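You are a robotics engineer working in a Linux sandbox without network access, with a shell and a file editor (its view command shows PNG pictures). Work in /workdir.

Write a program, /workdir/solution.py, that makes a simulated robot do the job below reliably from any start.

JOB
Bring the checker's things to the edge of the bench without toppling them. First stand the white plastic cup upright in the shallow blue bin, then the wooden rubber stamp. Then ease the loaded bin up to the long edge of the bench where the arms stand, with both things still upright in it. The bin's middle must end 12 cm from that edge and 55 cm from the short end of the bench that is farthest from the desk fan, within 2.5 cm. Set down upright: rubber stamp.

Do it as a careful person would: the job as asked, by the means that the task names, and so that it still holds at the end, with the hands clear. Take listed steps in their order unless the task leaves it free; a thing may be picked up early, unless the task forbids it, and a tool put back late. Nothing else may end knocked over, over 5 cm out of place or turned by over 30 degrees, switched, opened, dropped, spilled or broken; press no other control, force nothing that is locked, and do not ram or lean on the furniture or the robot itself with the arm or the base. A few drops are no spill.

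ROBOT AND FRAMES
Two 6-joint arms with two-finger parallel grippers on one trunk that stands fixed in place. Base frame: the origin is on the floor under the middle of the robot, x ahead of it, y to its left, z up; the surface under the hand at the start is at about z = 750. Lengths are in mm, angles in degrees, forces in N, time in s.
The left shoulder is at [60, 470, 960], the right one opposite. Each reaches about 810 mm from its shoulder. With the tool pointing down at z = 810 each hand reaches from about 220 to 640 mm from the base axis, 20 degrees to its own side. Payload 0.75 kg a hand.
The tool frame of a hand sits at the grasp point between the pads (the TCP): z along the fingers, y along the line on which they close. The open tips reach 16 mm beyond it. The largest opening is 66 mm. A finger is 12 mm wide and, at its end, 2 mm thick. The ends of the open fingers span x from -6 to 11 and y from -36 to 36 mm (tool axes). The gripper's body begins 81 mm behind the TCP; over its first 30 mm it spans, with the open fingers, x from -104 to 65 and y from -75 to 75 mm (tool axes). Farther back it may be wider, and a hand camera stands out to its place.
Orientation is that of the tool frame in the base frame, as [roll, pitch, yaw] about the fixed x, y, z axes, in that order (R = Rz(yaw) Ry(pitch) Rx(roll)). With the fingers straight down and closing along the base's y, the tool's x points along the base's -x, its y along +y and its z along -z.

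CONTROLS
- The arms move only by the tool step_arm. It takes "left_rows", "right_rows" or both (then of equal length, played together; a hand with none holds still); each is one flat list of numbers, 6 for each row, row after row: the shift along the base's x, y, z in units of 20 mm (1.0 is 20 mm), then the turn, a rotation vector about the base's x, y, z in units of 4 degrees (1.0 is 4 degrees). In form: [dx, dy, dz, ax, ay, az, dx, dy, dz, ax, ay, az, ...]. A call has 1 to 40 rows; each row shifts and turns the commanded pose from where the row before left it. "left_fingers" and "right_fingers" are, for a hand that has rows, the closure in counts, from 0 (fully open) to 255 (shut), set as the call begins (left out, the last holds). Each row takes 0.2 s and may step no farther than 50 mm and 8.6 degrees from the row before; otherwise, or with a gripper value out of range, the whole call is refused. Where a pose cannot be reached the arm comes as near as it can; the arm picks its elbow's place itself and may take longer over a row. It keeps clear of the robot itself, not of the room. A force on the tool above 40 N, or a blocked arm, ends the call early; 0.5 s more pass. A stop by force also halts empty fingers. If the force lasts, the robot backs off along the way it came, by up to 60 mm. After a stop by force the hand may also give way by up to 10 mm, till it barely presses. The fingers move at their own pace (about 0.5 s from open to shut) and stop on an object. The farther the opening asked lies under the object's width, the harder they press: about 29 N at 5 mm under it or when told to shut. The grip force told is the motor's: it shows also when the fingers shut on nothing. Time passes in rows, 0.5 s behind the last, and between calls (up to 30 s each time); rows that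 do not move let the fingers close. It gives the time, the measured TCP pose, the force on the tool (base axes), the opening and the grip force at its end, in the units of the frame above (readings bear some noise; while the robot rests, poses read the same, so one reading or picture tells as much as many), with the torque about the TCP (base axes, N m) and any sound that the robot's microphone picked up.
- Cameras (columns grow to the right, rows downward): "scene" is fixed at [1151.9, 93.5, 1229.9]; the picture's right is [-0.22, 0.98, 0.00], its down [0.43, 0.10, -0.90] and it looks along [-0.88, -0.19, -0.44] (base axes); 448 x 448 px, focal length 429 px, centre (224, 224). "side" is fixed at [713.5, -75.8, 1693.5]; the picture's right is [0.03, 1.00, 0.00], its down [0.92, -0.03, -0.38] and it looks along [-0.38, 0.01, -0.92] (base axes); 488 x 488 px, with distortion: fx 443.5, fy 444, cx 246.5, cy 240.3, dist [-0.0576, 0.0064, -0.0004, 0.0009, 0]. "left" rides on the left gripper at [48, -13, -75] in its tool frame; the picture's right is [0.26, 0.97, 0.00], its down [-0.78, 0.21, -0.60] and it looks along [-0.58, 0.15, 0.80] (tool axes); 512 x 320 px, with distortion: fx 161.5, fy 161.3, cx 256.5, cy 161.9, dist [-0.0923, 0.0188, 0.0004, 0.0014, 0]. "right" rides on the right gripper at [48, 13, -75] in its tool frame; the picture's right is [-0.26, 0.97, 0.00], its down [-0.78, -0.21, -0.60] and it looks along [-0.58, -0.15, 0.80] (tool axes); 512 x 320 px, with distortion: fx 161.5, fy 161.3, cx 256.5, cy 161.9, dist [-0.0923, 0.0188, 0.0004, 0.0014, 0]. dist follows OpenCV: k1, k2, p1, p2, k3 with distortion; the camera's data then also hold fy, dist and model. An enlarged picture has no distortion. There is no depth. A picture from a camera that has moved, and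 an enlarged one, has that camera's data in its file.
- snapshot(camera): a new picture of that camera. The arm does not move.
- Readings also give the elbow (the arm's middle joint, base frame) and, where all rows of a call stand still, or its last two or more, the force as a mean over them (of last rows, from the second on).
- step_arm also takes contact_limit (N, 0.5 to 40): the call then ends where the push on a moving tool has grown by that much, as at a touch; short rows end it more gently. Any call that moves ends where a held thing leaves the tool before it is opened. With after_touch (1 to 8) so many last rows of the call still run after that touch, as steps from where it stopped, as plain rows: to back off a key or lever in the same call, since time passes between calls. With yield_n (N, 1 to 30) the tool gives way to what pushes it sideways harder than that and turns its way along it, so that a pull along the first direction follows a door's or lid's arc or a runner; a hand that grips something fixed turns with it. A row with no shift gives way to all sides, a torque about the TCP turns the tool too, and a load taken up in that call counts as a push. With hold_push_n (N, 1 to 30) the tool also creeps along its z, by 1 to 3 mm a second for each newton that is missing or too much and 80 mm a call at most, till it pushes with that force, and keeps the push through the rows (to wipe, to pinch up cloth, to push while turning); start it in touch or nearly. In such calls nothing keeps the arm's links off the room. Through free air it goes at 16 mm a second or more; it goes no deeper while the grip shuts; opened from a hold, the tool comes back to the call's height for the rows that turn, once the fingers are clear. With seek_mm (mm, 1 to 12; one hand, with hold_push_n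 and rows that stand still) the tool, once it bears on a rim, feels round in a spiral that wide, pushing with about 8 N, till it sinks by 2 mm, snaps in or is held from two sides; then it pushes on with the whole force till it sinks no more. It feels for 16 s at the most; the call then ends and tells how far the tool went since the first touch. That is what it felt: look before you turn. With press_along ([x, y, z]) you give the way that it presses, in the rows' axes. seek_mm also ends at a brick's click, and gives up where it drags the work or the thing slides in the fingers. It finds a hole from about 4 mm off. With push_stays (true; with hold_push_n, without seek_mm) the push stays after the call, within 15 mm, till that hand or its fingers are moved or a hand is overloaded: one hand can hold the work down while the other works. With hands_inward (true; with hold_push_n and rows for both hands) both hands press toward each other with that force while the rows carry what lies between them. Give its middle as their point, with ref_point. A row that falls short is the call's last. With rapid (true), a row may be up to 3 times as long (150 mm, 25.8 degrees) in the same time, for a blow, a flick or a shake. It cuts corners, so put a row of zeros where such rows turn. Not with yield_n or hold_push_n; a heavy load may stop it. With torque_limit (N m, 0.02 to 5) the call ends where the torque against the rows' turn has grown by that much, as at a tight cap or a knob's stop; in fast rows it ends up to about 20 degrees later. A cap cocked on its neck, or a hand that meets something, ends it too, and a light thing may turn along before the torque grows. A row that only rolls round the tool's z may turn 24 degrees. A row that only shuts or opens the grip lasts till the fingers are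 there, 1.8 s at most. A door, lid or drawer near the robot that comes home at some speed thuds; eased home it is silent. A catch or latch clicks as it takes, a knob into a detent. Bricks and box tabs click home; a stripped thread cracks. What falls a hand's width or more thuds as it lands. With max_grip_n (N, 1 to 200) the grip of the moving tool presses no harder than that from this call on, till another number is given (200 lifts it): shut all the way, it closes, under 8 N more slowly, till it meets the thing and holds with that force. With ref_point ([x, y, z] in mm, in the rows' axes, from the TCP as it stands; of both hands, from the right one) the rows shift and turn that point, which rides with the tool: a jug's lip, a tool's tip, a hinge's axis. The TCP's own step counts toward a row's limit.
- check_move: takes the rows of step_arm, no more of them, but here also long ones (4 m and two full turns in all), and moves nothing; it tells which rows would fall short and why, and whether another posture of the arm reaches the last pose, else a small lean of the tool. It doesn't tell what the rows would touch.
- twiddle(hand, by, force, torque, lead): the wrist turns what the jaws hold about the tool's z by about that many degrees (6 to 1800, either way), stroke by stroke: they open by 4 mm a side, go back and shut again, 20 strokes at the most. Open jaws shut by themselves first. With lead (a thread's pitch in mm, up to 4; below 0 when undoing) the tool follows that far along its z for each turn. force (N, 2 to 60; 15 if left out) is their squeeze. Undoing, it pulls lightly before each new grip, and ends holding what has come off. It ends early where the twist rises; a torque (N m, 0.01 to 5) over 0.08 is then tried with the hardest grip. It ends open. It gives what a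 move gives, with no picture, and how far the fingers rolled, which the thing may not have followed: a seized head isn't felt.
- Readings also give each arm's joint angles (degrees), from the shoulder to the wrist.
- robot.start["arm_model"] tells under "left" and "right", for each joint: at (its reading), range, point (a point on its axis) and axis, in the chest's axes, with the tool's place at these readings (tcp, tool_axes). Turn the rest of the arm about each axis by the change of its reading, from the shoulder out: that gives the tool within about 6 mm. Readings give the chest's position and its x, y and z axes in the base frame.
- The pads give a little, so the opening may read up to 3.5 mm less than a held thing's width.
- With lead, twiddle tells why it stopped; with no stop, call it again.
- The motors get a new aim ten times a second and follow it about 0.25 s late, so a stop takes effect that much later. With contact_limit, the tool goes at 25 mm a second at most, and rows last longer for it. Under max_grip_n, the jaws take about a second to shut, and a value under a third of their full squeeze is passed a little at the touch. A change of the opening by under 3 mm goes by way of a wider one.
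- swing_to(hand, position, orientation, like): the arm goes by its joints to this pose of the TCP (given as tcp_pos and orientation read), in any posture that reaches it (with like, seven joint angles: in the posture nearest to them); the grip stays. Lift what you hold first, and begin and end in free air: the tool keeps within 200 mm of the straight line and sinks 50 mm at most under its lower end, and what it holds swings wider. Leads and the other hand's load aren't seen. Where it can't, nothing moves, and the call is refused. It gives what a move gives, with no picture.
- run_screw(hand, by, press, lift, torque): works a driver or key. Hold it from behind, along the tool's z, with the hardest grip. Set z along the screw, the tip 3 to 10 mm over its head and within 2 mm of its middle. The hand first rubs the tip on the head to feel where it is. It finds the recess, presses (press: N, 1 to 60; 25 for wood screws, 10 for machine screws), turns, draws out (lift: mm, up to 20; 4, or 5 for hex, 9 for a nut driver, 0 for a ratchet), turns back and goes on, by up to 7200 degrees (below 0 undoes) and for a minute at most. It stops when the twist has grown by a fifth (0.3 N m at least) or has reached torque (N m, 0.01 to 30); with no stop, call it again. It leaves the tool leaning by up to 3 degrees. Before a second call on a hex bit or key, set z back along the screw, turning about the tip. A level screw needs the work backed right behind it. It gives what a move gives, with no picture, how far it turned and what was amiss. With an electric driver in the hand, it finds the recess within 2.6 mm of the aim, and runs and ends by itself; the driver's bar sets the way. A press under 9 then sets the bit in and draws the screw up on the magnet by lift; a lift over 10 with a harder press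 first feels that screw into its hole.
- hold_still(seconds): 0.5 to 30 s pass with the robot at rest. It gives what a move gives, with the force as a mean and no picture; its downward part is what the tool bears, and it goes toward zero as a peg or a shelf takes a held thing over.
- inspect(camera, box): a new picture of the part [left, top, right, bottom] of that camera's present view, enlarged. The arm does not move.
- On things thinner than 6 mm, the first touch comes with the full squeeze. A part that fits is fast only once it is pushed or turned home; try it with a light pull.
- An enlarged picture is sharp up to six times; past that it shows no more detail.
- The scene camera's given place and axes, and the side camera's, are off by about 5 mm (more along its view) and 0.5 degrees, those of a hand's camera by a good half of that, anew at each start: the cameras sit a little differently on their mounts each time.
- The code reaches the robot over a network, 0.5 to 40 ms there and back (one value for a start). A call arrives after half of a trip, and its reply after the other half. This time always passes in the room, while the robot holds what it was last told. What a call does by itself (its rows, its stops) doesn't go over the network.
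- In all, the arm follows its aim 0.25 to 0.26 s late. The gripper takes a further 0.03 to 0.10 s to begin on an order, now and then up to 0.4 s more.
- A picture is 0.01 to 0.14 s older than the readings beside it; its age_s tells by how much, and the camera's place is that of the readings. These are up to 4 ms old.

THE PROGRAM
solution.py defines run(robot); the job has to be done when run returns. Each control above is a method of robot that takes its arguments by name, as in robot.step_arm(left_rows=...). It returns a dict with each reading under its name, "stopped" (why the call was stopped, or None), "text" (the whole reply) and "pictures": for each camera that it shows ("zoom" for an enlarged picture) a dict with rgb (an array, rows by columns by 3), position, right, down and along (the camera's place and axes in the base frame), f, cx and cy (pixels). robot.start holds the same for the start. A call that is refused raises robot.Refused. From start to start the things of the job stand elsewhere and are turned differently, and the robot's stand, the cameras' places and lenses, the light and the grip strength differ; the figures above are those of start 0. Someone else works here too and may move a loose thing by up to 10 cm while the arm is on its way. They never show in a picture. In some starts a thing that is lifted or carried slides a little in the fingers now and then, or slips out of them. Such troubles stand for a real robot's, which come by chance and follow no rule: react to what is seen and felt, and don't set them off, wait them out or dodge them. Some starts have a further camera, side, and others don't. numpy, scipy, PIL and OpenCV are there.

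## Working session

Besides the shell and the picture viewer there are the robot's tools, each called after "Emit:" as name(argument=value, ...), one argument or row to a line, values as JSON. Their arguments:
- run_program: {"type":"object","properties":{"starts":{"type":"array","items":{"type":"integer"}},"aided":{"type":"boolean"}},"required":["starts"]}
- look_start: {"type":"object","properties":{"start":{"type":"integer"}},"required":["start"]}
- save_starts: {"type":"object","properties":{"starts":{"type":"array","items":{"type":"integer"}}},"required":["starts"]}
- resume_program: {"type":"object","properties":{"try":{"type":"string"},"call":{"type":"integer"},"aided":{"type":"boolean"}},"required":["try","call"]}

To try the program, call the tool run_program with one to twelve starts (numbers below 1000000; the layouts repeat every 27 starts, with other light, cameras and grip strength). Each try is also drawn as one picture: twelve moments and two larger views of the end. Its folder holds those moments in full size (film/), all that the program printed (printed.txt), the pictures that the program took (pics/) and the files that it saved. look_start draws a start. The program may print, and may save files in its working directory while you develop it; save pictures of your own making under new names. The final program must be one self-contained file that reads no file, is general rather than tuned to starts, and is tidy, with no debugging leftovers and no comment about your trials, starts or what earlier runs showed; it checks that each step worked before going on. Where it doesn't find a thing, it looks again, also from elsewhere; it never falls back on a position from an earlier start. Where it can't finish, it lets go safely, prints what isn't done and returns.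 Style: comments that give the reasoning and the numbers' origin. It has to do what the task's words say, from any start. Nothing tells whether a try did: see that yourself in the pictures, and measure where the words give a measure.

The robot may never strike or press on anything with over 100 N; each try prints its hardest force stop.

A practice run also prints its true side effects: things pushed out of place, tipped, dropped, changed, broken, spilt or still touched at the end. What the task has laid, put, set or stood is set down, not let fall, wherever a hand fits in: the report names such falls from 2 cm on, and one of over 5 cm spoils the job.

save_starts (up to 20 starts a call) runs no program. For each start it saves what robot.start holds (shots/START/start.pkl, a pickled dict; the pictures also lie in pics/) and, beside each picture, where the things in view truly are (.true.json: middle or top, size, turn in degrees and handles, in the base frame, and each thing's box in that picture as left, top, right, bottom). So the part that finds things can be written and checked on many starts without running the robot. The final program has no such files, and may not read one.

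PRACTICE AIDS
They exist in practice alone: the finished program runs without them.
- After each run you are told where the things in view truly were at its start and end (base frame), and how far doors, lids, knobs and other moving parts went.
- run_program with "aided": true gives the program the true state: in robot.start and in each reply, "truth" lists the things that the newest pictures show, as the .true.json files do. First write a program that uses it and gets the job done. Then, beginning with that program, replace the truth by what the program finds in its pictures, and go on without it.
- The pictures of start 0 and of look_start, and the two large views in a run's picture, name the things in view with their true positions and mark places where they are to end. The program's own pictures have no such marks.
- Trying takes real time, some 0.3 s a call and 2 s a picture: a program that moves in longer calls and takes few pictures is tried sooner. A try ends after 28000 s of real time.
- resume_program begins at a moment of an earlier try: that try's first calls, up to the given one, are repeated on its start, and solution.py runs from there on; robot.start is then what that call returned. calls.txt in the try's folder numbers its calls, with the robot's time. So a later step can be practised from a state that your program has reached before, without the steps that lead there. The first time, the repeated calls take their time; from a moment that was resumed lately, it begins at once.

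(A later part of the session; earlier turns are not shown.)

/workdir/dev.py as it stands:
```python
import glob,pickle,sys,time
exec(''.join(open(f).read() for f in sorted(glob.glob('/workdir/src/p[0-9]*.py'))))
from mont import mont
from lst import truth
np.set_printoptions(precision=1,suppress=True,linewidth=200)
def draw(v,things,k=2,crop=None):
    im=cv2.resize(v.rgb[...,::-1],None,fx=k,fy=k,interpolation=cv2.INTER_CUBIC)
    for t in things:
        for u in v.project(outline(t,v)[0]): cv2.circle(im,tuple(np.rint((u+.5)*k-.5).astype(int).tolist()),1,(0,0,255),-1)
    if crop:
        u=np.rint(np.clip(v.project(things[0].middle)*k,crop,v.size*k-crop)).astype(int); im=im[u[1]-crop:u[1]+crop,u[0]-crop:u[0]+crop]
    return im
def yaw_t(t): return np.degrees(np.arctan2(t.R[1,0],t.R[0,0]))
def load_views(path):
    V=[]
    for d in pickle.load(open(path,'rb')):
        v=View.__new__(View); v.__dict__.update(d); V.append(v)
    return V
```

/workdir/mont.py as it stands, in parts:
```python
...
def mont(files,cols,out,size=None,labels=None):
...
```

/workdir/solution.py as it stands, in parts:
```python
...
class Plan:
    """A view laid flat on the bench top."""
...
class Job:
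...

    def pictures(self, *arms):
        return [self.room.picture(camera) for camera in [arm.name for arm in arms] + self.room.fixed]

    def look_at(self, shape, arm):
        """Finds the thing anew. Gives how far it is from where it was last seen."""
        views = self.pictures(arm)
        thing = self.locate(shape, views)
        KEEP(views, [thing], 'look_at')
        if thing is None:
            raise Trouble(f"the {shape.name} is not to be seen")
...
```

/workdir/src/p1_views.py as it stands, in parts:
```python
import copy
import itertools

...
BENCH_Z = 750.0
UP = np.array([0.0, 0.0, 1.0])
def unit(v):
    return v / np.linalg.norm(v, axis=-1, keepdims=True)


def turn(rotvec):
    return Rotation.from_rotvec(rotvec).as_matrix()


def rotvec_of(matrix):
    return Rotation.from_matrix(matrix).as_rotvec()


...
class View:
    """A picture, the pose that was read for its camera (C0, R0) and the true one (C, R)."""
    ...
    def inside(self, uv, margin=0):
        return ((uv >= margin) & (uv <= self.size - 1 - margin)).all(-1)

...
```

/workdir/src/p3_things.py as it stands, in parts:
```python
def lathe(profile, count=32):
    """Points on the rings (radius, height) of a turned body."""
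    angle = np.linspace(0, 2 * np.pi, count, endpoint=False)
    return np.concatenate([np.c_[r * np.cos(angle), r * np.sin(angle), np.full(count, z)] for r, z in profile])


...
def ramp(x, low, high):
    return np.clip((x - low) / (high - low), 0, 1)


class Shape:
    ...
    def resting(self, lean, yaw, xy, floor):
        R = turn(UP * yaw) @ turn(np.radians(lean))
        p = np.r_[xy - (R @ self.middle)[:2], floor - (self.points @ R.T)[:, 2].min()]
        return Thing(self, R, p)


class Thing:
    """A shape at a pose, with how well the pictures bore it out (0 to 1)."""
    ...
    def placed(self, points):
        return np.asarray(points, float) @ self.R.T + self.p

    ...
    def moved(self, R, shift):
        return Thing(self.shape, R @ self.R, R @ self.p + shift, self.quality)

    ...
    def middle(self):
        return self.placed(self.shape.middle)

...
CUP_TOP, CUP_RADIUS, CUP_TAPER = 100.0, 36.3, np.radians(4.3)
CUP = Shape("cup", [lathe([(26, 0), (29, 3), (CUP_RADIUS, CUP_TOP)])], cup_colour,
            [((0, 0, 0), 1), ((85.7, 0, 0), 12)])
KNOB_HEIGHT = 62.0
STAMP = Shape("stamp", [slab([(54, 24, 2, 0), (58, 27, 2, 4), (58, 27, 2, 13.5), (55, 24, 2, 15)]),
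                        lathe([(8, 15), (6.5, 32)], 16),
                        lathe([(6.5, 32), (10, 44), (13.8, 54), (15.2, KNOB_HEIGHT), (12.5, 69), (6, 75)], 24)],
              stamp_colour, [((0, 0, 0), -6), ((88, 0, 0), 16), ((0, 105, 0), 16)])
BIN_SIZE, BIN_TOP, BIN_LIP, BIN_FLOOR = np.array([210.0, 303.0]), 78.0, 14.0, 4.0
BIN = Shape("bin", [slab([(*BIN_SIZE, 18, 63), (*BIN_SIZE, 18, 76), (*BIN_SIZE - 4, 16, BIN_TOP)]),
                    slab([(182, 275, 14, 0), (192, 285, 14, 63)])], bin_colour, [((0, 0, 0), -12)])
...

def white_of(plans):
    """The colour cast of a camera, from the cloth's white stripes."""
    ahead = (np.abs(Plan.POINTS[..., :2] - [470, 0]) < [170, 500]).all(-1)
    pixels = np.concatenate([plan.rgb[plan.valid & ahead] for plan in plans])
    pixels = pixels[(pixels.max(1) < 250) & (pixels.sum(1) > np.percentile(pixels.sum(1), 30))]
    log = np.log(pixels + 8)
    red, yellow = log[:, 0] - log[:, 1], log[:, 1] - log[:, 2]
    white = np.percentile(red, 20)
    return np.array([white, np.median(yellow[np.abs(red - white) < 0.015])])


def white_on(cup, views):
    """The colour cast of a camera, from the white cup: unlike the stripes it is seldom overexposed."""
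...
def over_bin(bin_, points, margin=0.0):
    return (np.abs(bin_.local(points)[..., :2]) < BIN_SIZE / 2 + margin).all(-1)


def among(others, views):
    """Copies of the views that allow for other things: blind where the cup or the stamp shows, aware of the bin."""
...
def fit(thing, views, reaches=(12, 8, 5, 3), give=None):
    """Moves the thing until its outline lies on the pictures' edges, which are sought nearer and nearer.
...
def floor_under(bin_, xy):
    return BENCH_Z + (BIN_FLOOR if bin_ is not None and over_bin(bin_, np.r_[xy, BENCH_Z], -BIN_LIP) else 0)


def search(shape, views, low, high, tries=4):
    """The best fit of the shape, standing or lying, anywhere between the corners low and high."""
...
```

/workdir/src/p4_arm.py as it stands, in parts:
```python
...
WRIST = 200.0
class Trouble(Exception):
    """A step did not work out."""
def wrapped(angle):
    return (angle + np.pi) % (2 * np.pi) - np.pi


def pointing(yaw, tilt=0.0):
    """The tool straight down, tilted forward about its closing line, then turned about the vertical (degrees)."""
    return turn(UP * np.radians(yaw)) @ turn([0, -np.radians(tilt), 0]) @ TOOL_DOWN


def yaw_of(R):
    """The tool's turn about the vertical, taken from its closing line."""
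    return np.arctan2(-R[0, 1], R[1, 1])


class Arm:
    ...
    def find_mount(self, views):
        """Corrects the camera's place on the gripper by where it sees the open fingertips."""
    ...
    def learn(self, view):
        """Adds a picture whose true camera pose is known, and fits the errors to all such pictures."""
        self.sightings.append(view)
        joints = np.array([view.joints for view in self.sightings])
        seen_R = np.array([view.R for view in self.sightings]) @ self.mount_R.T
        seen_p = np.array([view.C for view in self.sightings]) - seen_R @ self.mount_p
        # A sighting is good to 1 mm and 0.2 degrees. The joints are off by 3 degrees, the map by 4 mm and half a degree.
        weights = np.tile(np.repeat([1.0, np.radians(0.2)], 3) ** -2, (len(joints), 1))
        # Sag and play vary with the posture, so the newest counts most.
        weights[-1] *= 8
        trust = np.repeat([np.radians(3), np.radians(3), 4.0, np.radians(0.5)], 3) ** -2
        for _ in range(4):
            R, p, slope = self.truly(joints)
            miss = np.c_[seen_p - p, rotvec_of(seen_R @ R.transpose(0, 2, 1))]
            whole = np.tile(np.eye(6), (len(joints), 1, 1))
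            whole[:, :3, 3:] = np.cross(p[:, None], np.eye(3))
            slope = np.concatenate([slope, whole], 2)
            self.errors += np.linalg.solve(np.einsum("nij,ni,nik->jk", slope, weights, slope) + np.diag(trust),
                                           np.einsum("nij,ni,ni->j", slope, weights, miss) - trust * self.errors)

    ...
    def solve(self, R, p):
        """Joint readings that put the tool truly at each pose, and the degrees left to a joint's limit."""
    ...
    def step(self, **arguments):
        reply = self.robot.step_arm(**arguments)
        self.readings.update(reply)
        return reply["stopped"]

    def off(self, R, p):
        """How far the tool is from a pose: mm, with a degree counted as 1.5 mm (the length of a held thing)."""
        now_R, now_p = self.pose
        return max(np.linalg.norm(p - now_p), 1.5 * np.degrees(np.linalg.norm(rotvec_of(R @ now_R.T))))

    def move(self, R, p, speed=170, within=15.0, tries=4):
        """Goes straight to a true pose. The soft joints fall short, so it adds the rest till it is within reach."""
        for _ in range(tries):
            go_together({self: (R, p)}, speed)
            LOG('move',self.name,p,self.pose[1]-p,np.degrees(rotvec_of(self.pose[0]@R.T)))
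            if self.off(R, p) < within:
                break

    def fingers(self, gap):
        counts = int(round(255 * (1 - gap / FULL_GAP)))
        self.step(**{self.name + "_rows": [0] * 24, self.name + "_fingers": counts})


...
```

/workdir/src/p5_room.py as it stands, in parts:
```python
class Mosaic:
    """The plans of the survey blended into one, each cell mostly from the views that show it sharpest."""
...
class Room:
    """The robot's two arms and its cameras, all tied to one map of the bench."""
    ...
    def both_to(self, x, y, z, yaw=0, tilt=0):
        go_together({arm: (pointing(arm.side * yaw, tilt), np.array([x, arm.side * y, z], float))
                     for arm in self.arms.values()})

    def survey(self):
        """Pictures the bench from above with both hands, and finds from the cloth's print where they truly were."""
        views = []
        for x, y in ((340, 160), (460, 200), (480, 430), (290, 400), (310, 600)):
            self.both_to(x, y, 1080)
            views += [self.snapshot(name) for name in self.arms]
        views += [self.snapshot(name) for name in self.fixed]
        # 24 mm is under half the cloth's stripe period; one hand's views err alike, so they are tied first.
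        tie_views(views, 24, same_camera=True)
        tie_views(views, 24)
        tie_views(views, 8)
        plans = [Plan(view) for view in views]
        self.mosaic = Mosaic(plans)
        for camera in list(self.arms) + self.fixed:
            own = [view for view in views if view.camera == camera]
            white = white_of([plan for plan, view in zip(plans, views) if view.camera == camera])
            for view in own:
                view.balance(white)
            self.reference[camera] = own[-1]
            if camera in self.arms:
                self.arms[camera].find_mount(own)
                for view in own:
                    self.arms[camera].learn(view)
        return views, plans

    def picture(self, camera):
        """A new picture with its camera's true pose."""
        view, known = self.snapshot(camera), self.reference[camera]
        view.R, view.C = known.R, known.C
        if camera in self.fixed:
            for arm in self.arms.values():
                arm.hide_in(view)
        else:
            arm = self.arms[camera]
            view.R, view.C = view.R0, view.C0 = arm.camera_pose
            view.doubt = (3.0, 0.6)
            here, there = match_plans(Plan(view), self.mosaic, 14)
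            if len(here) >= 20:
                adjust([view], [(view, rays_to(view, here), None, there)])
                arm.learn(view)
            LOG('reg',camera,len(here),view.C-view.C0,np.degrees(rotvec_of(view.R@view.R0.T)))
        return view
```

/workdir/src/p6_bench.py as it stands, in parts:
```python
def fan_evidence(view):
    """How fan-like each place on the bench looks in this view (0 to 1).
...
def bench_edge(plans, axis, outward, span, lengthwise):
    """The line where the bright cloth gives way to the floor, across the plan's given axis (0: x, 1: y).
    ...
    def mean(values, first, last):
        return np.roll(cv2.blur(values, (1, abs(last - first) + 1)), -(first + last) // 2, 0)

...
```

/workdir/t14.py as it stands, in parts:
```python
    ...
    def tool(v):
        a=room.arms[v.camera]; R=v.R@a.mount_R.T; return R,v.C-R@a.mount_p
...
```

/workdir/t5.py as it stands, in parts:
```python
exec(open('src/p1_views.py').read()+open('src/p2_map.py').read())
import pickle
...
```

```bash
cd /workdir && python3 - <<'E'
s=open('src/p4_arm.py').read()
s=s.replace("""            LOG('move',self.name,p,self.pose[1]-p,np.degrees(rotvec_of(self.pose[0]@R.T)))
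""","")
s=s.replace("""        self.sightings.append(view)
        joints = np.array([view.joints for view in self.sightings])
        seen_R = np.array([view.R for view in self.sightings]) @ self.mount_R.T
        seen_p = np.array([view.C for view in self.sightings]) - seen_R @ self.mount_p
""","""        self.sightings.append((view.joints, view.R, view.C))
        joints, camera_R, camera_p = map(np.array, zip(*self.sightings))
        seen_R = camera_R @ self.mount_R.T
        seen_p = camera_p - seen_R @ self.mount_p
""")
s=s.replace("""        reply = self.robot.step_arm(**arguments)
        self.readings.update(reply)
        return reply["stopped"]
""","""        try:
            reply = self.robot.step_arm(**arguments)
        except self.robot.Refused as refusal:
            raise Trouble(f"a move was refused: {refusal}") from refusal
        self.readings.update(reply)
        return reply["stopped"]
""")
open('src/p4_arm.py','w').write(s)

s=open('src/p5_room.py').read()
s=s.replace("""            LOG('reg',camera,len(here),view.C-view.C0,np.degrees(rotvec_of(view.R@view.R0.T)))
""","")
s=s.replace('''    def survey(self):
        """Pictures the bench from above with both hands, and finds from the cloth's print where they truly were."""
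        views = []
        for x, y in ((340, 160), (460, 200), (480, 430), (290, 400), (310, 600)):
            self.both_to(x, y, 1080)
''','''    def survey(self, height):
        """Pictures the bench from above with both hands, and finds from the cloth's print where they truly were."""
        views = []
        for x, y in ((340, 160), (460, 200), (480, 430), (290, 400), (310, 600)):
            self.both_to(x, y, height)
''')
s=s.replace('''        plans = [Plan(view) for view in views]
        self.mosaic = Mosaic(plans)
        for camera in list(self.arms) + self.fixed:
            own = [view for view in views if view.camera == camera]
            white = white_of([plan for plan, view in zip(plans, views) if view.camera == camera])
            for view in own:
                view.balance(white)
            self.reference[camera] = own[-1]
            if camera in self.arms:
                self.arms[camera].find_mount(own)
                for view in own:
                    self.arms[camera].learn(view)
        return views, plans
''','''        self.mosaic = Mosaic([Plan(view) for view in views])
        self.balance(views, white_of)
        for camera, arm in self.arms.items():
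            own = [view for view in views if view.camera == camera]
            arm.find_mount(own)
            arm.sightings = []
            for view in own:
                arm.learn(view)
        return views

    def balance(self, views, white_from):
        """Sets each camera's white, for these views and for all later ones."""
        for camera in list(self.arms) + self.fixed:
            own = [view for view in views if view.camera == camera]
            white = white_from(own)
            for view in own:
                view.balance(white)
            self.reference[camera] = own[-1]
''')
s+='''
    def pictures(self, *arms):
        """New pictures from these hands and from the fixed cameras."""
        return [self.picture(camera) for camera in [arm.name for arm in arms] + self.fixed]

    def from_both_hands(self, *pose):
        self.both_to(*pose)
        return [self.picture(camera) for camera in self.arms]
'''
open('src/p5_room.py','w').write(s)

s=open('src/p3_things.py').read()
s=s.replace('def white_of(plans):','def white_of(views):').replace("for plan in plans])\n    pixels = pixels[","for plan in map(Plan, views)])\n    pixels = pixels[")
open('src/p3_things.py','w').write(s)
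s=open('src/p1_views.py').read()
s=s.replace("import copy\n","import collections\nimport copy\n")
open('src/p1_views.py','w').write(s)

s=open('src/p6_bench.py').read()
s+='''

GOAL_FROM_EDGE, GOAL_FROM_END = 120.0, 550.0
# The robot's own table: its front edge and its top.
TABLE_X, TABLE_Z = 165.0, 838.0


def side_without_fan(room):
    """+1 if the fan stands at the bench's right end, -1 if at its left. Each hand looks out toward its own end."""
    evidence = []
    for pose in ((340, 430, 1100, 58, 55), (330, 560, 1110, 52, 52), (380, 480, 1130, 40, 55), (300, 520, 1130, 70, 50)):
        evidence.append([fan_evidence(view) for view in room.from_both_hands(*pose)])
        # Averaged place by place, since chance likenesses do not line up from two viewpoints.
        left, right = np.mean(evidence, 0).max(1)
        if len(evidence) > 1 and max(left, right) > 0.45 and min(left, right) < 0.7 * max(left, right):
            return 1 if right > left else -1
    raise Trouble("the fan is not to be seen")


def find_goal(views, side):
    """Where the bin's middle is to end, from the bench's near edge and its end on the given side."""
    plans = [Plan(view) for view in views]
    edge, inward, edge_seen = bench_edge(plans, 0, -1, (TABLE_X + 10, 450), (-600, 600))
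    if edge_seen < 200:
        raise Trouble("the bench's near edge is not to be seen")
    end, back, end_seen = bench_edge(plans, 1, side, sorted((side * 350, side * 950)), (edge[0] + 10, edge[0] + 410))
    if end_seen < 150:
        raise Trouble("the bench's end is not to be seen")
    return np.linalg.solve([inward, back], [inward @ edge + GOAL_FROM_EDGE, back @ end + GOAL_FROM_END])
'''
open('src/p6_bench.py','w').write(s)
E
cat > src/p7_plan.py <<'E'


# Upper arm and forearm add up to 606 mm; at 597 the elbow is still bent by 20 degrees.
STRETCH = 597.0
# With the TCP this high the fingertips pass 30 mm over a standing cup.
TRAVEL_Z = 900.0
# This far back from a grip the fingertips are just clear of the thing.
NEAR = 36.0
# The jaws' opening round a thing: 12 mm or more to either side of what they grip.
OPENING = {CUP: 36.0, STAMP: 60.0, BIN: 40.0}
# Carried this high, the cup passes 22 mm over the bin's rim, and the stamp as much over the cup in the bin.
CARRY = {CUP: BIN_TOP + 22, STAMP: CUP_TOP + 22}
TURNS = turn(np.outer(np.radians(np.arange(0, 360, 15)), UP))

# A pose of the tool. Costs are squared shares of what is comfortable, so that they can be added up.
Way = collections.namedtuple("Way", "cost arm R p")


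def gripper_points(gap):
    """Points on the fingers, which thicken toward their roots, and on the near end of the gripper's body."""
    points = []
    for z in np.arange(16, -81, -8):
        swell = min((16 - z) / 56, 1)
        points += list(itertools.product((-6 - 6 * swell, 1, 8 + 8 * swell),
                                         np.outer((-1, 1), (gap / 2, gap / 2 + 3 + 19 * swell)).ravel(), [z]))
    body = itertools.product(np.linspace(-104, 65, 9), np.linspace(-75, 75, 8), (-81, -111))
    return np.array(points + list(body))


def cup_radius(height):
    """The radius of the middle of the cup's wall, which is 1.6 mm thick."""
    return CUP_RADIUS - 0.8 - (CUP_TOP - height) * np.tan(CUP_TAPER)


def distance_to(thing, points):
    """Roughly how far each point is from the thing; the cup and the bin are hollow."""
    local = thing.local(points)
    if thing.shape is BIN:
        beyond = (np.abs(local[:, :2]) - BIN_SIZE / 2).max(1)
        walls = np.maximum(np.abs(beyond + BIN_LIP / 2) - BIN_LIP / 2, local[:, 2] - BIN_TOP)
        return np.minimum(walls, np.maximum(beyond, local[:, 2] - BIN_FLOOR))
    if thing.shape is CUP:
        beyond = np.hypot(local[:, 0], local[:, 1]) - cup_radius(local[:, 2])
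        return np.maximum(np.abs(beyond), np.abs(local[:, 2] - CUP_TOP / 2) - CUP_TOP / 2)
    return np.min([(local @ faces[:, :3].T + faces[:, 3]).max(1) for faces in thing.shape.faces], 0)


def clearance(points, things):
    """The least distance of the points from the bench, the robot's table and the things."""
    gaps = [points[:, 2] - BENCH_Z, np.maximum(points[:, 0] - TABLE_X, points[:, 2] - TABLE_Z)]
    return np.min(gaps + [distance_to(thing, points) for thing in things])


def way_back(thing):
    """The direction in which the fingers leave a thing: out of the cup's mouth, else upward."""
    return thing.R[:, 2] if thing.shape is CUP else UP


def hover_over(p, lift=2 * NEAR, back=UP):
    return np.r_[(p + NEAR * back)[:2], max(p[2] + lift, TRAVEL_Z)]


def choose(arm, options, gap, things, lift=2 * NEAR, back=UP):
    """The cheapest of the options (cost, R, p) that the arm reaches, also from above, without touching the things."""
    if not options:
        return None
    cost, R, p = map(np.array, zip(*options))
    above = np.array([hover_over(each, lift, back) for each in p])
    stretch = np.maximum(*(np.linalg.norm(each - WRIST * R[:, :, 2] - arm.shoulder, axis=1) for each in (p, above)))
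    outward = np.arctan2(*(p - arm.shoulder).T[1::-1])
    roll = wrapped(np.arctan2(-R[:, 0, 1], R[:, 1, 1]) - outward)
    # A stretched arm sags, and a rolled wrist is near its limit.
    cost = cost + 3 * ramp(stretch, 540, STRETCH) ** 2 + (roll / np.radians(90)) ** 2
    hand = gripper_points(gap)
    path = np.array([0 * back, 0.4 * NEAR * back, 0.8 * NEAR * back, NEAR * back + 15 * UP])
    for k in np.argsort(cost):
        # 5 mm is twice the error of the taught arm; 8 degrees leave each joint room for corrections.
        if (stretch[k] < STRETCH and abs(roll[k]) < np.radians(150)
                and clearance((hand @ R[k].T + p[k] + path[:, None]).reshape(-1, 3), things) > 5
                and arm.solve([R[k], R[k]], [p[k], above[k]])[1].min() > 8):
            return Way(cost[k], arm, R[k], p[k])
    return None


def cheapest(ways):
    return min(filter(None, ways), key=lambda way: way.cost, default=None)


def grips_on(thing):
    """Poses (cost, R, p) of the tool in the thing's frame. Tilting the tool lengthens its reach."""
    for tilt in (0, 10, 20, 30, 40):
        R, cost = pointing(0, tilt), (tilt / 20) ** 2
        if thing.shape is STAMP:
            # The knob lies 5 mm behind the TCP, which leaves it 21 mm of pad.
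            yield cost, R, KNOB_HEIGHT * UP + 5 * R[:, 2]
        else:
            # The cup is wider than the jaws open, so they pinch its wall, with either finger inside.
            height = CUP_TOP - 12
            for side in (1, -1):
                yield cost, turn([-side * CUP_TAPER, 0, 0]) @ R, np.array([0, side * cup_radius(height), height])


def plan_setting(arm, shape, R, p, spots, others):
    """The best way to stand a thing, held at (R, p) in its own frame, on one of the spots (cost, place)."""
    options = [(cost, about @ R, spot + about @ p) for cost, spot in spots for about in TURNS]
    return choose(arm, options, OPENING[shape], others, CARRY[shape])


def grips_toward(arms, thing, spots, others):
    """The grips (ways in the thing's frame) with which a hand can stand the thing on one of the spots."""
    grips = []
    for arm, (cost, R, p) in itertools.product(arms, grips_on(thing)):
        setting = plan_setting(arm, thing.shape, R, p, spots, others)
        if setting:
            grips.append(Way(cost + setting.cost, arm, R, p))
    return grips


def plan_taking(thing, grips, others):
    """The best way to take the thing with one of the grips, turned about the thing's axis as suits the arm."""
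    return cheapest(choose(arm, [(cost, thing.R @ about @ R, thing.placed(about @ p)) for about in TURNS],
                           OPENING[thing.shape], others, back=way_back(thing)) for cost, arm, R, p in grips)


def room_round(spot, things):
    """The room between the things and a cup, the wider of the two, stood on the spot."""
    return min([distance_to(thing, spot + lathe([(34, 15), (34, 40)], 12)).min() for thing in things], default=np.inf)


def spots_in_bin(shape, bin_, others):
    """Places on the bin's floor, 15 mm or more from its walls. Each thing is best in its own half, near the robot."""
    best = bin_.p + [-20, -70 if shape is CUP else 70, BIN_FLOOR]
    spots = []
    for offset in itertools.product(range(-40, 41, 20), range(-88, 89, 22), [BIN_FLOOR]):
        spot = bin_.placed(offset)
        room = room_round(spot, [other for other in others if other is not bin_])
        if room > 20:
            spots.append((np.sum((spot - best) ** 2) / 70 ** 2 + 2 * ramp(room, 60, 20), spot))
    return spots


def plan_transfer(arms, thing, bin_, others, lane_x):
    """How to take the thing, and the spots on the bench where to stand it first (None if it can go straight in the bin).

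    The spots lie in the bare lane along the near edge that the bin is to slide through, where both hands reach."""
    onward = grips_toward(arms, thing, spots_in_bin(thing.shape, bin_, others), others)
    direct = plan_taking(thing, onward, others)
    # Gripping twice is worth it only if it spares the arm both its full stretch and a steep tilt.
    detour = 7
    if direct and direct.cost < detour:
        return direct, None
    spots = []
    for x, y in itertools.product((lane_x - 20, lane_x + 30), range(-200, 201, 50)):
        spot = np.array([x, y, BENCH_Z])
        if room_round(spot, others) > 40 and not over_bin(bin_, spot):
            again = plan_taking(Thing(thing.shape, np.eye(3), spot), onward, others)
            if again:
                spots.append((again.cost + detour, spot))
    relay = plan_taking(thing, grips_toward(arms, thing, spots, others), others)
    best = cheapest([direct, relay])
    if best is None:
        raise Trouble(f"no hand can bring the {thing.shape.name} to the bin")
    return best, None if best is direct else spots


def pinches_on(bin_, shift):
    """Poses (cost, R, p) that pinch the bin's rim. Best is to pull it by its leading wall, in line with its middle."""
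    for k, sign in itertools.product((0, 1), (1, -1)):
        normal, along = sign * bin_.R[:, k], bin_.R[:, 1 - k]
        for offset, flip, tilt in itertools.product(range(-30, 31, 15), (1, -1), range(-20, 31, 10)):
            place = normal * (BIN_SIZE[k] - BIN_LIP) / 2 + along * offset
            lever = np.cross(place, unit(shift))[2]
            cost = (lever / 25) ** 2 + 6 * (place @ shift < 0) + (tilt / 20) ** 2
            if cost < 12:
                yaw = np.degrees(np.arctan2(*(flip * normal)[1::-1])) - 90
                yield cost, pointing(yaw, tilt), bin_.p + place + (BIN_TOP - 12) * UP


def plan_slide(arms, bin_, goal, things):
    """How to pinch the bin, and how far to slide it: first out from among the things behind, then along the edge."""
    shift = np.r_[goal - bin_.p[:2], 0]
    toward_robot = min((sign * bin_.R[:, k] for k in (0, 1) for sign in (1, -1)), key=lambda axis: axis[0])
    if shift @ toward_robot > 40:
        shift = toward_robot * (shift @ toward_robot)
    # If no hand reaches all the way, one goes part of it.
    for share, arm_cost in ((1, 0), (0.7, 0), (0.4, 0)):
        ways = []
        for arm in arms:
            options = [(cost, R, p) for cost, R, p in pinches_on(bin_, shift)
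                       if np.linalg.norm(p + share * shift - WRIST * R[:, 2] - arm.shoulder) < STRETCH]
            ways.append(choose(arm, options, OPENING[BIN], things))
        best = cheapest(ways)
        if best and (best.cost < 6 or share < 0.5):
            return best, share * shift
    raise Trouble("no hand can slide the bin")
E
python3 - <<'E'
s=open('/workdir/src/p7_plan.py').read()
a=s.index("    # If no hand reaches all the way"); 
s=s[:a]+'''    # If no hand reaches all the way with ease, one goes part of it.
    plans = []
    for arm, share in itertools.product(arms, (1, 0.75, 0.5, 0.3)):
        options = [(cost + 12 * (1 - share), R, p) for cost, R, p in pinches_on(bin_, shift)
                   if np.linalg.norm(p + share * shift - WRIST * R[:, 2] - arm.shoulder) < STRETCH]
        way = choose(arm, options, OPENING[BIN], things)
        if way:
            plans.append((way, share * shift))
    if not plans:
        raise Trouble("no hand can slide the bin")
    return min(plans, key=lambda plan: plan[0].cost)
'''
open('/workdir/src/p7_plan.py','w').write(s)
E
cat > src/p8_job.py <<'E'


# The part of the bench in which the hands can work.
WORK_LOW, WORK_HIGH = np.array([190.0, -650.0]), np.array([700.0, 650.0])
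# A thing that is really there matches over 0.6 of its outline, a chance likeness about 0.4.
SEEN = 0.5
# What the opening reads on the cup's wall, the stamp's knob and the bin's rim; shut on nothing it reads 0.
GRIPPED = {CUP: (1.0, 12.0), STAMP: (12.0, 34.0), BIN: (3.0, 22.0)}
# An idle hand waits here, beside the work and out of the cameras' way.
PARK = np.array([310.0, 560.0, 1060.0])
# The job allows the bin 25 mm; most of that is kept for the error of the map.
GOAL_WITHIN, GOAL_ALLOWED = 7.0, 18.0


class Job:
    """Does, again and again, the first step that the pictures show as not yet done."""

    def __init__(self, robot):
        self.room = Room(robot)
        self.arms = list(self.room.arms.values())
        self.things = {}
        self.goal = None
        # While the fingers are on a thing: its shape, the way it was taken, and its pose in tool axes.
        self.gripped = self.taken = self.held = None

    # Seeing

    def others(self, shape):
        return [thing for other, thing in self.things.items() if other is not shape]

    def locate(self, shape, views, anywhere=False):
        """Finds the thing in the views, near where it was or anywhere. Gives whether it did."""
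        views, last = among(self.others(shape), views), self.things.get(shape)
        found = []
        if last:
            # Someone may move it by 100 mm, and it may fall over from there.
            found = [fit(last, views)] + search(shape, views, last.middle[:2] - 160, last.middle[:2] + 160)
        if anywhere:
            found += search(shape, views, WORK_LOW, WORK_HIGH)

        def belief(thing):
            """Having tipped or gone far needs better evidence than having stayed."""
            if last is None:
                return thing.quality - 0.1 * (thing.tilt > 45)
            gone = np.linalg.norm(thing.middle - last.middle)
            return thing.quality - 0.1 * (thing.tilt > last.tilt + 45) - np.interp(gone, (3, 10, 160, 400), (0, 0.04, 0.06, 0.12))

        best = max(found, key=belief, default=None)
        if best is None or belief(best) < SEEN:
            return False
        if shape is BIN and last:
            self.shift_bin(best.p - last.p)
        self.things[shape] = best
        return True

    def shift_bin(self, shift):
        """Notes that the bin has moved, with what stands in it."""
        bin_ = self.things[BIN]
        for shape, thing in self.things.items():
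            if over_bin(bin_, thing.middle) and thing.lowest < BENCH_Z + 15:
                self.things[shape] = thing.moved(np.eye(3), shift)

    def look_at(self, shape, arm):
        """Finds the thing anew. Gives how far it is from where it was last seen."""
        last = self.things[shape]
        # A thing that is just being moved shows at another place in each picture, so there are several tries.
        for _ in range(3):
            if self.locate(shape, self.room.pictures(arm)):
                return np.linalg.norm(self.things[shape].middle - last.middle)
        raise Trouble(f"the {shape.name} is not where it was")

    def look_over(self):
        """Finds all three things from above, from more and more viewpoints."""
        for arm in self.arms:
            self.rise(arm)
        views = []
        for k, pose in enumerate(((370, 170, 1060), (470, 190, 1060), (380, 400, 1060), (520, 330, 1040, 0, 15))):
            views += self.room.from_both_hands(*pose) + self.room.pictures()
            missing = [shape.name for shape in (BIN, CUP, STAMP) if not self.locate(shape, views, anywhere=k > 1)]
            if not missing:
                return
        raise Trouble("not to be seen: " + ", ".join(missing))

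    def get_bearings(self, height):
        """Maps the bench, and finds the things and the bin's goal on it."""
        views = self.room.survey(height)
        # Tilted back, the hand cameras see the bench's near edge.
        for y in (480, 150):
            views += self.room.from_both_hands(330, y, height - 20, 0, -20)
        self.things = {}
        self.locate(BIN, views, anywhere=True)
        if self.locate(CUP, views, anywhere=True):
            self.room.balance(views, lambda own: white_on(self.things[CUP], own))
        self.locate(STAMP, views, anywhere=True)
        self.goal = find_goal(views, side_without_fan(self.room))
        if len(self.things) < 3:
            self.look_over()

    def see_in_hand(self, arm):
        """Checks that the thing is still in the hand and finds how it has slid. Gives the pictures."""
        shape, views = self.gripped, self.room.pictures(arm)
        R, p = arm.pose
        thing = self.held.moved(R, p)
        self.things[shape] = thing
        self.check_grip(arm)
        # Between flat pads it can slide along them and swing about the closing line, and hardly any other way.
        shifts = [np.r_[axis, 0, 0, 0] for axis in (R * [4, 1, 5]).T]
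        twists = np.radians([R[:, 0], 6 * R[:, 1], 4 * thing.R[:, 2]])
        give = np.r_[shifts, np.c_[np.cross(twists, thing.middle - p), twists]].T
        seen = among(self.others(shape), views)
        best = fit(thing, seen, (8, 5, 3, 3), give)
        # A longer slide is out of that fit's reach, so it is tried from lower and swung poses too.
        for drop, swing in itertools.product((0, 10), np.radians((-12, 0, 12))):
            swung = turn(swing * R[:, 1])
            other = fit(thing.moved(swung, p - swung @ p - drop * UP), seen, (8, 5, 3, 3), give)
            if other.quality > best.quality + 0.05:
                best = other
        self.things[shape], self.held = best, best.moved(R.T, -R.T @ p)
        return views

    # Handling

    def rise(self, arm):
        R, p = arm.pose
        if p[2] < TRAVEL_Z - 10:
            arm.move(R, hover_over(p, 0), speed=120, tries=2)

    def park(self, arm):
        self.rise(arm)
        place = PARK * [1, arm.side, 1]
        if arm.off(pointing(0), place) > 40:
            arm.move(pointing(0), place, speed=220, tries=1)

    def holds(self, arm):
        low, high = GRIPPED[self.gripped]
        return low < arm.gap < high

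    def check_grip(self, arm):
        if not self.holds(arm):
            raise Trouble(f"the {self.gripped.name} is not in the grip")

    def take(self, shape, way):
        """Grips the thing. Gives False, with nothing touched, if it was moved meanwhile."""
        _, arm, R, p = way
        for other in self.arms:
            if other is not arm:
                self.park(other)
        planned, back = self.things[shape], way_back(self.things[shape])
        arm.fingers(OPENING[shape])
        arm.move(R, hover_over(p, back=back), within=5)
        # The hand waits till the thing lies still; small errors it takes up, else the grip is planned anew.
        for _ in range(6):
            if self.look_at(shape, arm) < 2.5:
                break
        for distance, speed, within in ((NEAR, 100, 3), (0, 60, 2)):
            error = self.things[shape].middle - planned.middle
            if np.linalg.norm(error) > 15:
                self.rise(arm)
                return False
            arm.move(R, p + error + distance * back, speed, within)
            if self.look_at(shape, arm) > 6:
                self.withdraw(arm, back)
                return False
        p = p + self.things[shape].middle - planned.middle
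        if arm.off(R, p) > 2.5:
            arm.move(R, p, speed=60, within=2)
        R, p = arm.pose
        self.gripped, self.taken = shape, Way(0, arm, R, p)
        self.held = self.things[shape].moved(R.T, -R.T @ p)
        arm.fingers(0)
        self.check_grip(arm)
        return True

    def withdraw(self, arm, back):
        R, p = arm.pose
        arm.move(R, p + NEAR * back, speed=60, tries=1)
        arm.move(R, hover_over(p, back=back), speed=120, tries=1)

    def release(self):
        shape, arm, self.gripped = self.gripped, self.taken.arm, None
        arm.fingers(OPENING[shape])
        self.withdraw(arm, way_back(self.things[shape]))

    def upright_grip(self):
        """The tool's pose in the frame of the held thing, stood upright with the tool facing forward."""
        R = self.held.R.T
        R = turn(-yaw_of(R) * UP) @ R
        return R, -R @ self.held.p

    def carry(self, shape, arm, relay_spots):
        """Lifts the gripped thing and stands it in the bin, or on one of the relay spots if there are any."""
        R, p = arm.pose
        arm.move(R, p + 25 * UP, speed=60)
        self.see_in_hand(arm)
        arm.move(R, np.r_[p[:2], BENCH_Z + self.upright_grip()[1][2] + CARRY[shape]], speed=120)
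        # The spot is chosen anew as long as the bin turns out to have been moved.
        for _ in range(5):
            bin_, others = self.things[BIN], self.others(shape)
            grip_R, grip_p = self.upright_grip()
            way = plan_setting(arm, shape, grip_R, grip_p, relay_spots or spots_in_bin(shape, bin_, others), others)
            if way is None:
                raise Trouble(f"there is no way to set the {shape.name} down")
            about = way.R @ grip_R.T
            spot = way.p - about @ grip_p
            arm.move(way.R, way.p + CARRY[shape] * UP, speed=150, within=6)
            if not self.locate(BIN, self.see_in_hand(arm)):
                self.look_at(BIN, arm)
            if np.linalg.norm(self.things[BIN].p - bin_.p) < 5:
                break
        else:
            raise Trouble("the bin does not come to rest")
        # It stops 20 mm above the floor for a look, aims 1 mm under it, and lets go only once the foot is down.
        for height, speed, within in ((20, 80, 3), (-1, 40, 2), (-1, 40, 2), (-1, 40, 2)):
            grip_R, grip_p = self.upright_grip()
            arm.move(about @ grip_R, spot + about @ grip_p + height * UP, speed, within, tries=3)
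            self.see_in_hand(arm)
            if self.things[shape].lowest < spot[2] + 3 and self.things[shape].tilt < 5:
                break
        if self.things[shape].lowest > spot[2] + 8:
            raise Trouble(f"the {shape.name} does not come down")
        standing = self.things[shape]
        self.things[shape] = shape.resting((0, 0, 0), yaw_of(standing.R), standing.middle[:2], spot[2])
        self.release()
        self.look_at(shape, arm)

    def bring_to_bin(self, shape):
        way, relay_spots = plan_transfer(self.arms, self.things[shape], self.things[BIN], self.others(shape), self.goal[0])
        if self.take(shape, way):
            self.carry(shape, way.arm, relay_spots)

    def slide_bin(self):
        """Pinches the bin's rim and slides it over the cloth, slowly enough that nothing in it rocks."""
        way, shift = plan_slide(self.arms, self.things[BIN], self.goal, list(self.things.values()))
        if not self.take(BIN, way):
            return
        _, arm, R, p = self.taken
        # In legs of 45 mm the soft arm stays on the line; 1 mm of lift keeps it from leaning on the rim.
        legs = int(np.linalg.norm(shift) / 45) + 1
        for leg in range(1, legs + 1):
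            before = arm.pose[1]
            arm.move(R, p + shift * leg / legs + UP, speed=50, within=4 if leg == legs else 15)
            self.shift_bin((arm.pose[1] - before) * [1, 1, 0])
            self.check_grip(arm)
        self.release()
        self.look_over()

    def let_go(self):
        """After a trouble: a thing still in the hand goes back where it was taken, and the hand opens and rises."""
        if self.gripped is None:
            return
        shape, (_, arm, R, p) = self.gripped, self.taken
        try:
            arm.fingers(0)
            now_R, now_p = arm.pose
            if shape is not BIN:
                self.things[shape] = self.held.moved(now_R, now_p)
            if shape is not BIN and self.holds(arm) and np.linalg.norm(now_p - p) > 5:
                top = max(now_p[2], p[2] + CARRY[shape])
                arm.move(now_R, np.r_[now_p[:2], top], speed=100)
                arm.move(R, np.r_[p[:2], top], speed=120, within=5)
                sunk = floor_under(self.things[BIN], p[:2]) - self.held.moved(R, p).lowest
                arm.move(R, p + sunk * UP, speed=60, within=3)
                self.things[shape] = self.held.moved(*arm.pose)
        finally:
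            self.release()

    # The job

    def stands_in_bin(self, shape):
        if shape not in self.things or BIN not in self.things:
            return False
        thing = self.things[shape]
        return thing.tilt < 10 and over_bin(self.things[BIN], thing.p, -BIN_LIP - 10)

    def bin_within(self, distance):
        return self.goal is not None and BIN in self.things and np.linalg.norm(self.things[BIN].p[:2] - self.goal) < distance

    def work(self):
        """Three steps would do; the rest of the rounds are for relays, moved things and second tries."""
        troubles, unsure = 0, False
        for _ in range(24):
            try:
                if self.goal is None:
                    self.get_bearings(1080 + 30 * (troubles % 3))
                elif unsure:
                    self.let_go()
                    self.look_over()
                elif not self.stands_in_bin(CUP):
                    self.bring_to_bin(CUP)
                elif not self.stands_in_bin(STAMP):
                    self.bring_to_bin(STAMP)
                elif not self.bin_within(GOAL_WITHIN):
                    self.slide_bin()
                else:
                    return
                unsure = False
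            except Trouble as trouble:
                print("Looking again:", trouble)
                troubles, unsure = troubles + 1, True
                if troubles == 8:
                    return

    def finish(self):
        """Clears the hands and tells how the job stands."""
        try:
            self.let_go()
            for arm in self.arms:
                self.park(arm)
        except Trouble as trouble:
            print("The hands may not be clear:", trouble)
        undone = [f"the {shape.name} does not stand in the bin" for shape in (CUP, STAMP) if not self.stands_in_bin(shape)]
        if not self.bin_within(GOAL_ALLOWED):
            undone.append("the bin is not at its place")
        print("Not done: " + "; ".join(undone) if undone else "Done: cup and stamp stand in the bin at the bench's edge.")


def run(robot):
    job = Job(robot)
    try:
        job.work()
    finally:
        job.finish()
E
cat > debug.py <<'E'


# ---- debug appendix ----
import time as _time, pickle as _pickle, resource as _res
np.set_printoptions(precision=1,suppress=True,linewidth=200)
_T0=_time.time(); _N=[0]
def LOG(*a):
    with open('log.txt','a') as f: print('%4.0f'%(_time.time()-_T0),*[round(float(x),2) if isinstance(x,(float,np.floating)) else x for x in a],file=f)
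def _t(t): return '%s %s tilt %.1f yaw %.1f q %.2f;'%(t.shape.name,t.p,t.tilt,np.degrees(np.arctan2(t.R[1,0],t.R[0,0])),t.quality)
_last=[None]
def KEEP(views,things,tag):
    _N[0]+=1
    same=_last[0] is not None and _last[0][0]==[id(v) for v in views] and _last[0][2] is views[0]
    D=_last[0][1] if same else [{k:(cv2.imencode('.png',x)[1] if k=='rgb' else np.packbits(x) if k=='clear' else x) for k,x in v.__dict__.items() if k not in('likeness','tints','cloth','by_bin','bin')} for v in views]
    if not same: _last[0]=([id(v) for v in views],_N[0],views[0])
    _pickle.dump((tag,D,[(t.shape.name,t.R,t.p,t.quality) for t in things]),open('look%02d.pkl'%_N[0],'wb'))
    LOG('look',_N[0],tag,_t(things[0]) if things else '')
def _wrap(owner,name,after):
    f=getattr(owner,name) if owner else globals()[name]
    def g(*a,**k):
        r=f(*a,**k); after(r,*a,**k); return r
    setattr(owner,name,g) if owner else globals().__setitem__(name,g)
_wrap(Job,'locate',lambda r,j,s,v,anywhere=False:KEEP(v,([j.things[s]] if s in j.things else [])+j.others(s),'ok' if r else 'MISS '+s.name))
_wrap(Job,'see_in_hand',lambda r,j,arm:(KEEP(r,[j.things[j.gripped]]+j.others(j.gripped),'hand'),LOG('  held',j.held.p,j.held.R[:,2]*57.3,'gap',arm.gap,'low',j.things[j.gripped].lowest)))
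_wrap(Job,'take',lambda r,j,s,w:LOG('take',r,w.arm.gap,w.arm.readings[w.arm.name+'_finger_force']))
_wrap(Job,'finish',lambda r,j:(LOG('END',*map(_t,j.things.values()),'goal',j.goal,'MB',_res.getrusage(0).ru_maxrss//1024),print('goal',j.goal,'bin',j.things[BIN].p[:2])))
_wrap(Arm,'move',lambda r,a,R,p,*x,**k:LOG(' move',a.name,p,a.pose[1]-p,np.degrees(rotvec_of(a.pose[0]@R.T))))
_wrap(Arm,'step',lambda r,a,**k:r and LOG('STOPPED',r,a.gap))
_wrap(Room,'picture',lambda v,r,c:c in r.arms and LOG(' reg',c,v.C-v.C0,np.degrees(rotvec_of(v.R@v.R0.T))))
_w=lambda w:'cost %.1f %s %s yaw %.0f tilt %.0f'%(w.cost,w.arm.name,w.p,np.degrees(yaw_of(w.R)),np.degrees(np.arccos(min(1,-w.R[2,2]))))
_wrap(None,'plan_transfer',lambda r,*a:LOG('way',_w(r[0]),'RELAY' if r[1] else ''))
_wrap(None,'plan_slide',lambda r,*a:LOG('slide',_w(r[0]),r[1]))
_wrap(None,'bench_edge',lambda r,*a:LOG('edge',r[0],r[1]*100,r[2]))
_wrap(None,'fan_evidence',lambda r,v:LOG('fan',v.camera,r.max()))
_init=Trouble.__init__
def _ti(self,*a): _init(self,*a); LOG('TROUBLE',*a)
Trouble.__init__=_ti
E
cat > build.sh <<'E'
# sh build.sh [debug.py [more.py]] : without arguments the clean program
cat src/p*.py "$@" > solution.py
E
cat > show.py <<'E'
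from dev import *
SH={s.name:s for s in(CUP,STAMP,BIN)}
def load_look(run,n):
    tag,D,T=pickle.load(open(f'runs/{run}/look{n:02d}.pkl','rb'));V=[]
    if isinstance(D,int): V=load_look(run,D)[0]; D=[]
    for d in D:
        v=View.__new__(View); v.__dict__.update(d); v.bin=None; c=d.get('clear')
        if v.rgb.ndim<3: v.rgb=cv2.imdecode(v.rgb,1); c=np.unpackbits(c)[:v.rgb[...,0].size].reshape(v.rgb.shape[:2])>0
        v.balance(np.array(v.white)); v.clear=v.clear if c is None else c; V.append(v)
    return V,[Thing(SH[a],R,p,q) for a,R,p,q in T]
if __name__=='__main__':
    ims=[]
    for a in sys.argv[1:]:
        run,ns=a.split(':')
        for n in ns.split(','):
            V,T=load_look(run,int(n)); T=T[:1]
            r=[draw(V[0],T,1)]+[draw(v,T,2,160) if T else cv2.resize(v.rgb[...,::-1],(320,320)) for v in V[1:] if v.camera in('scene','side')][:2]
            ims.append(np.hstack(r+[np.zeros((320,320,3),np.uint8)]*(3-len(r))))
    mont(ims,1 if len(ims)<4 else 2,'v/a.png')
E
cat t13.py | head -40
```

```text
from dev import *
for s in range(27):
    T=truth(s)
    class Rb: start=pickle.load(open(f'shots/{s}/start.pkl','rb'))
    room=Room(Rb);arms=list(room.arms.values())
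    mk=lambda sh,n: sh.resting((0,0,0),np.radians(T[n]['yaw']),np.array(T[n]['centre'][:2]),750)
    b,c,st=mk(BIN,'shallow bin'),mk(CUP,'reject cup'),mk(STAMP,'rubber stamp')
    out=[];t=time.time()
    for th,ot in((c,st),(st,None)):
        ot=ot or c
        spots=spots_in_bin(th.shape,b,[ot]); w=plan_transfer(arms,th,spots,[b,ot])
        if w is None: out.append('NONE');continue
        cost,a,R,p=w
        grip=(R,p-th.p); put=choose(a,setting_options(th.shape,grip,spots),OPENING[th.shape],[b,ot],CARRY)
        out.append('%s %.1f tilt %d yaw %d -> yaw %d at %s'%(a.name,cost,round(np.degrees(np.arccos(-R[2,2]))),np.degrees(yaw_of(R)),np.degrees(yaw_of(put[1])),(put[3]-b.p)[:2]))
        if th is c: c=Thing(CUP,np.eye(3),put[3])
    print(s,*out,round(time.time()-t,1),sep=' | ')
```

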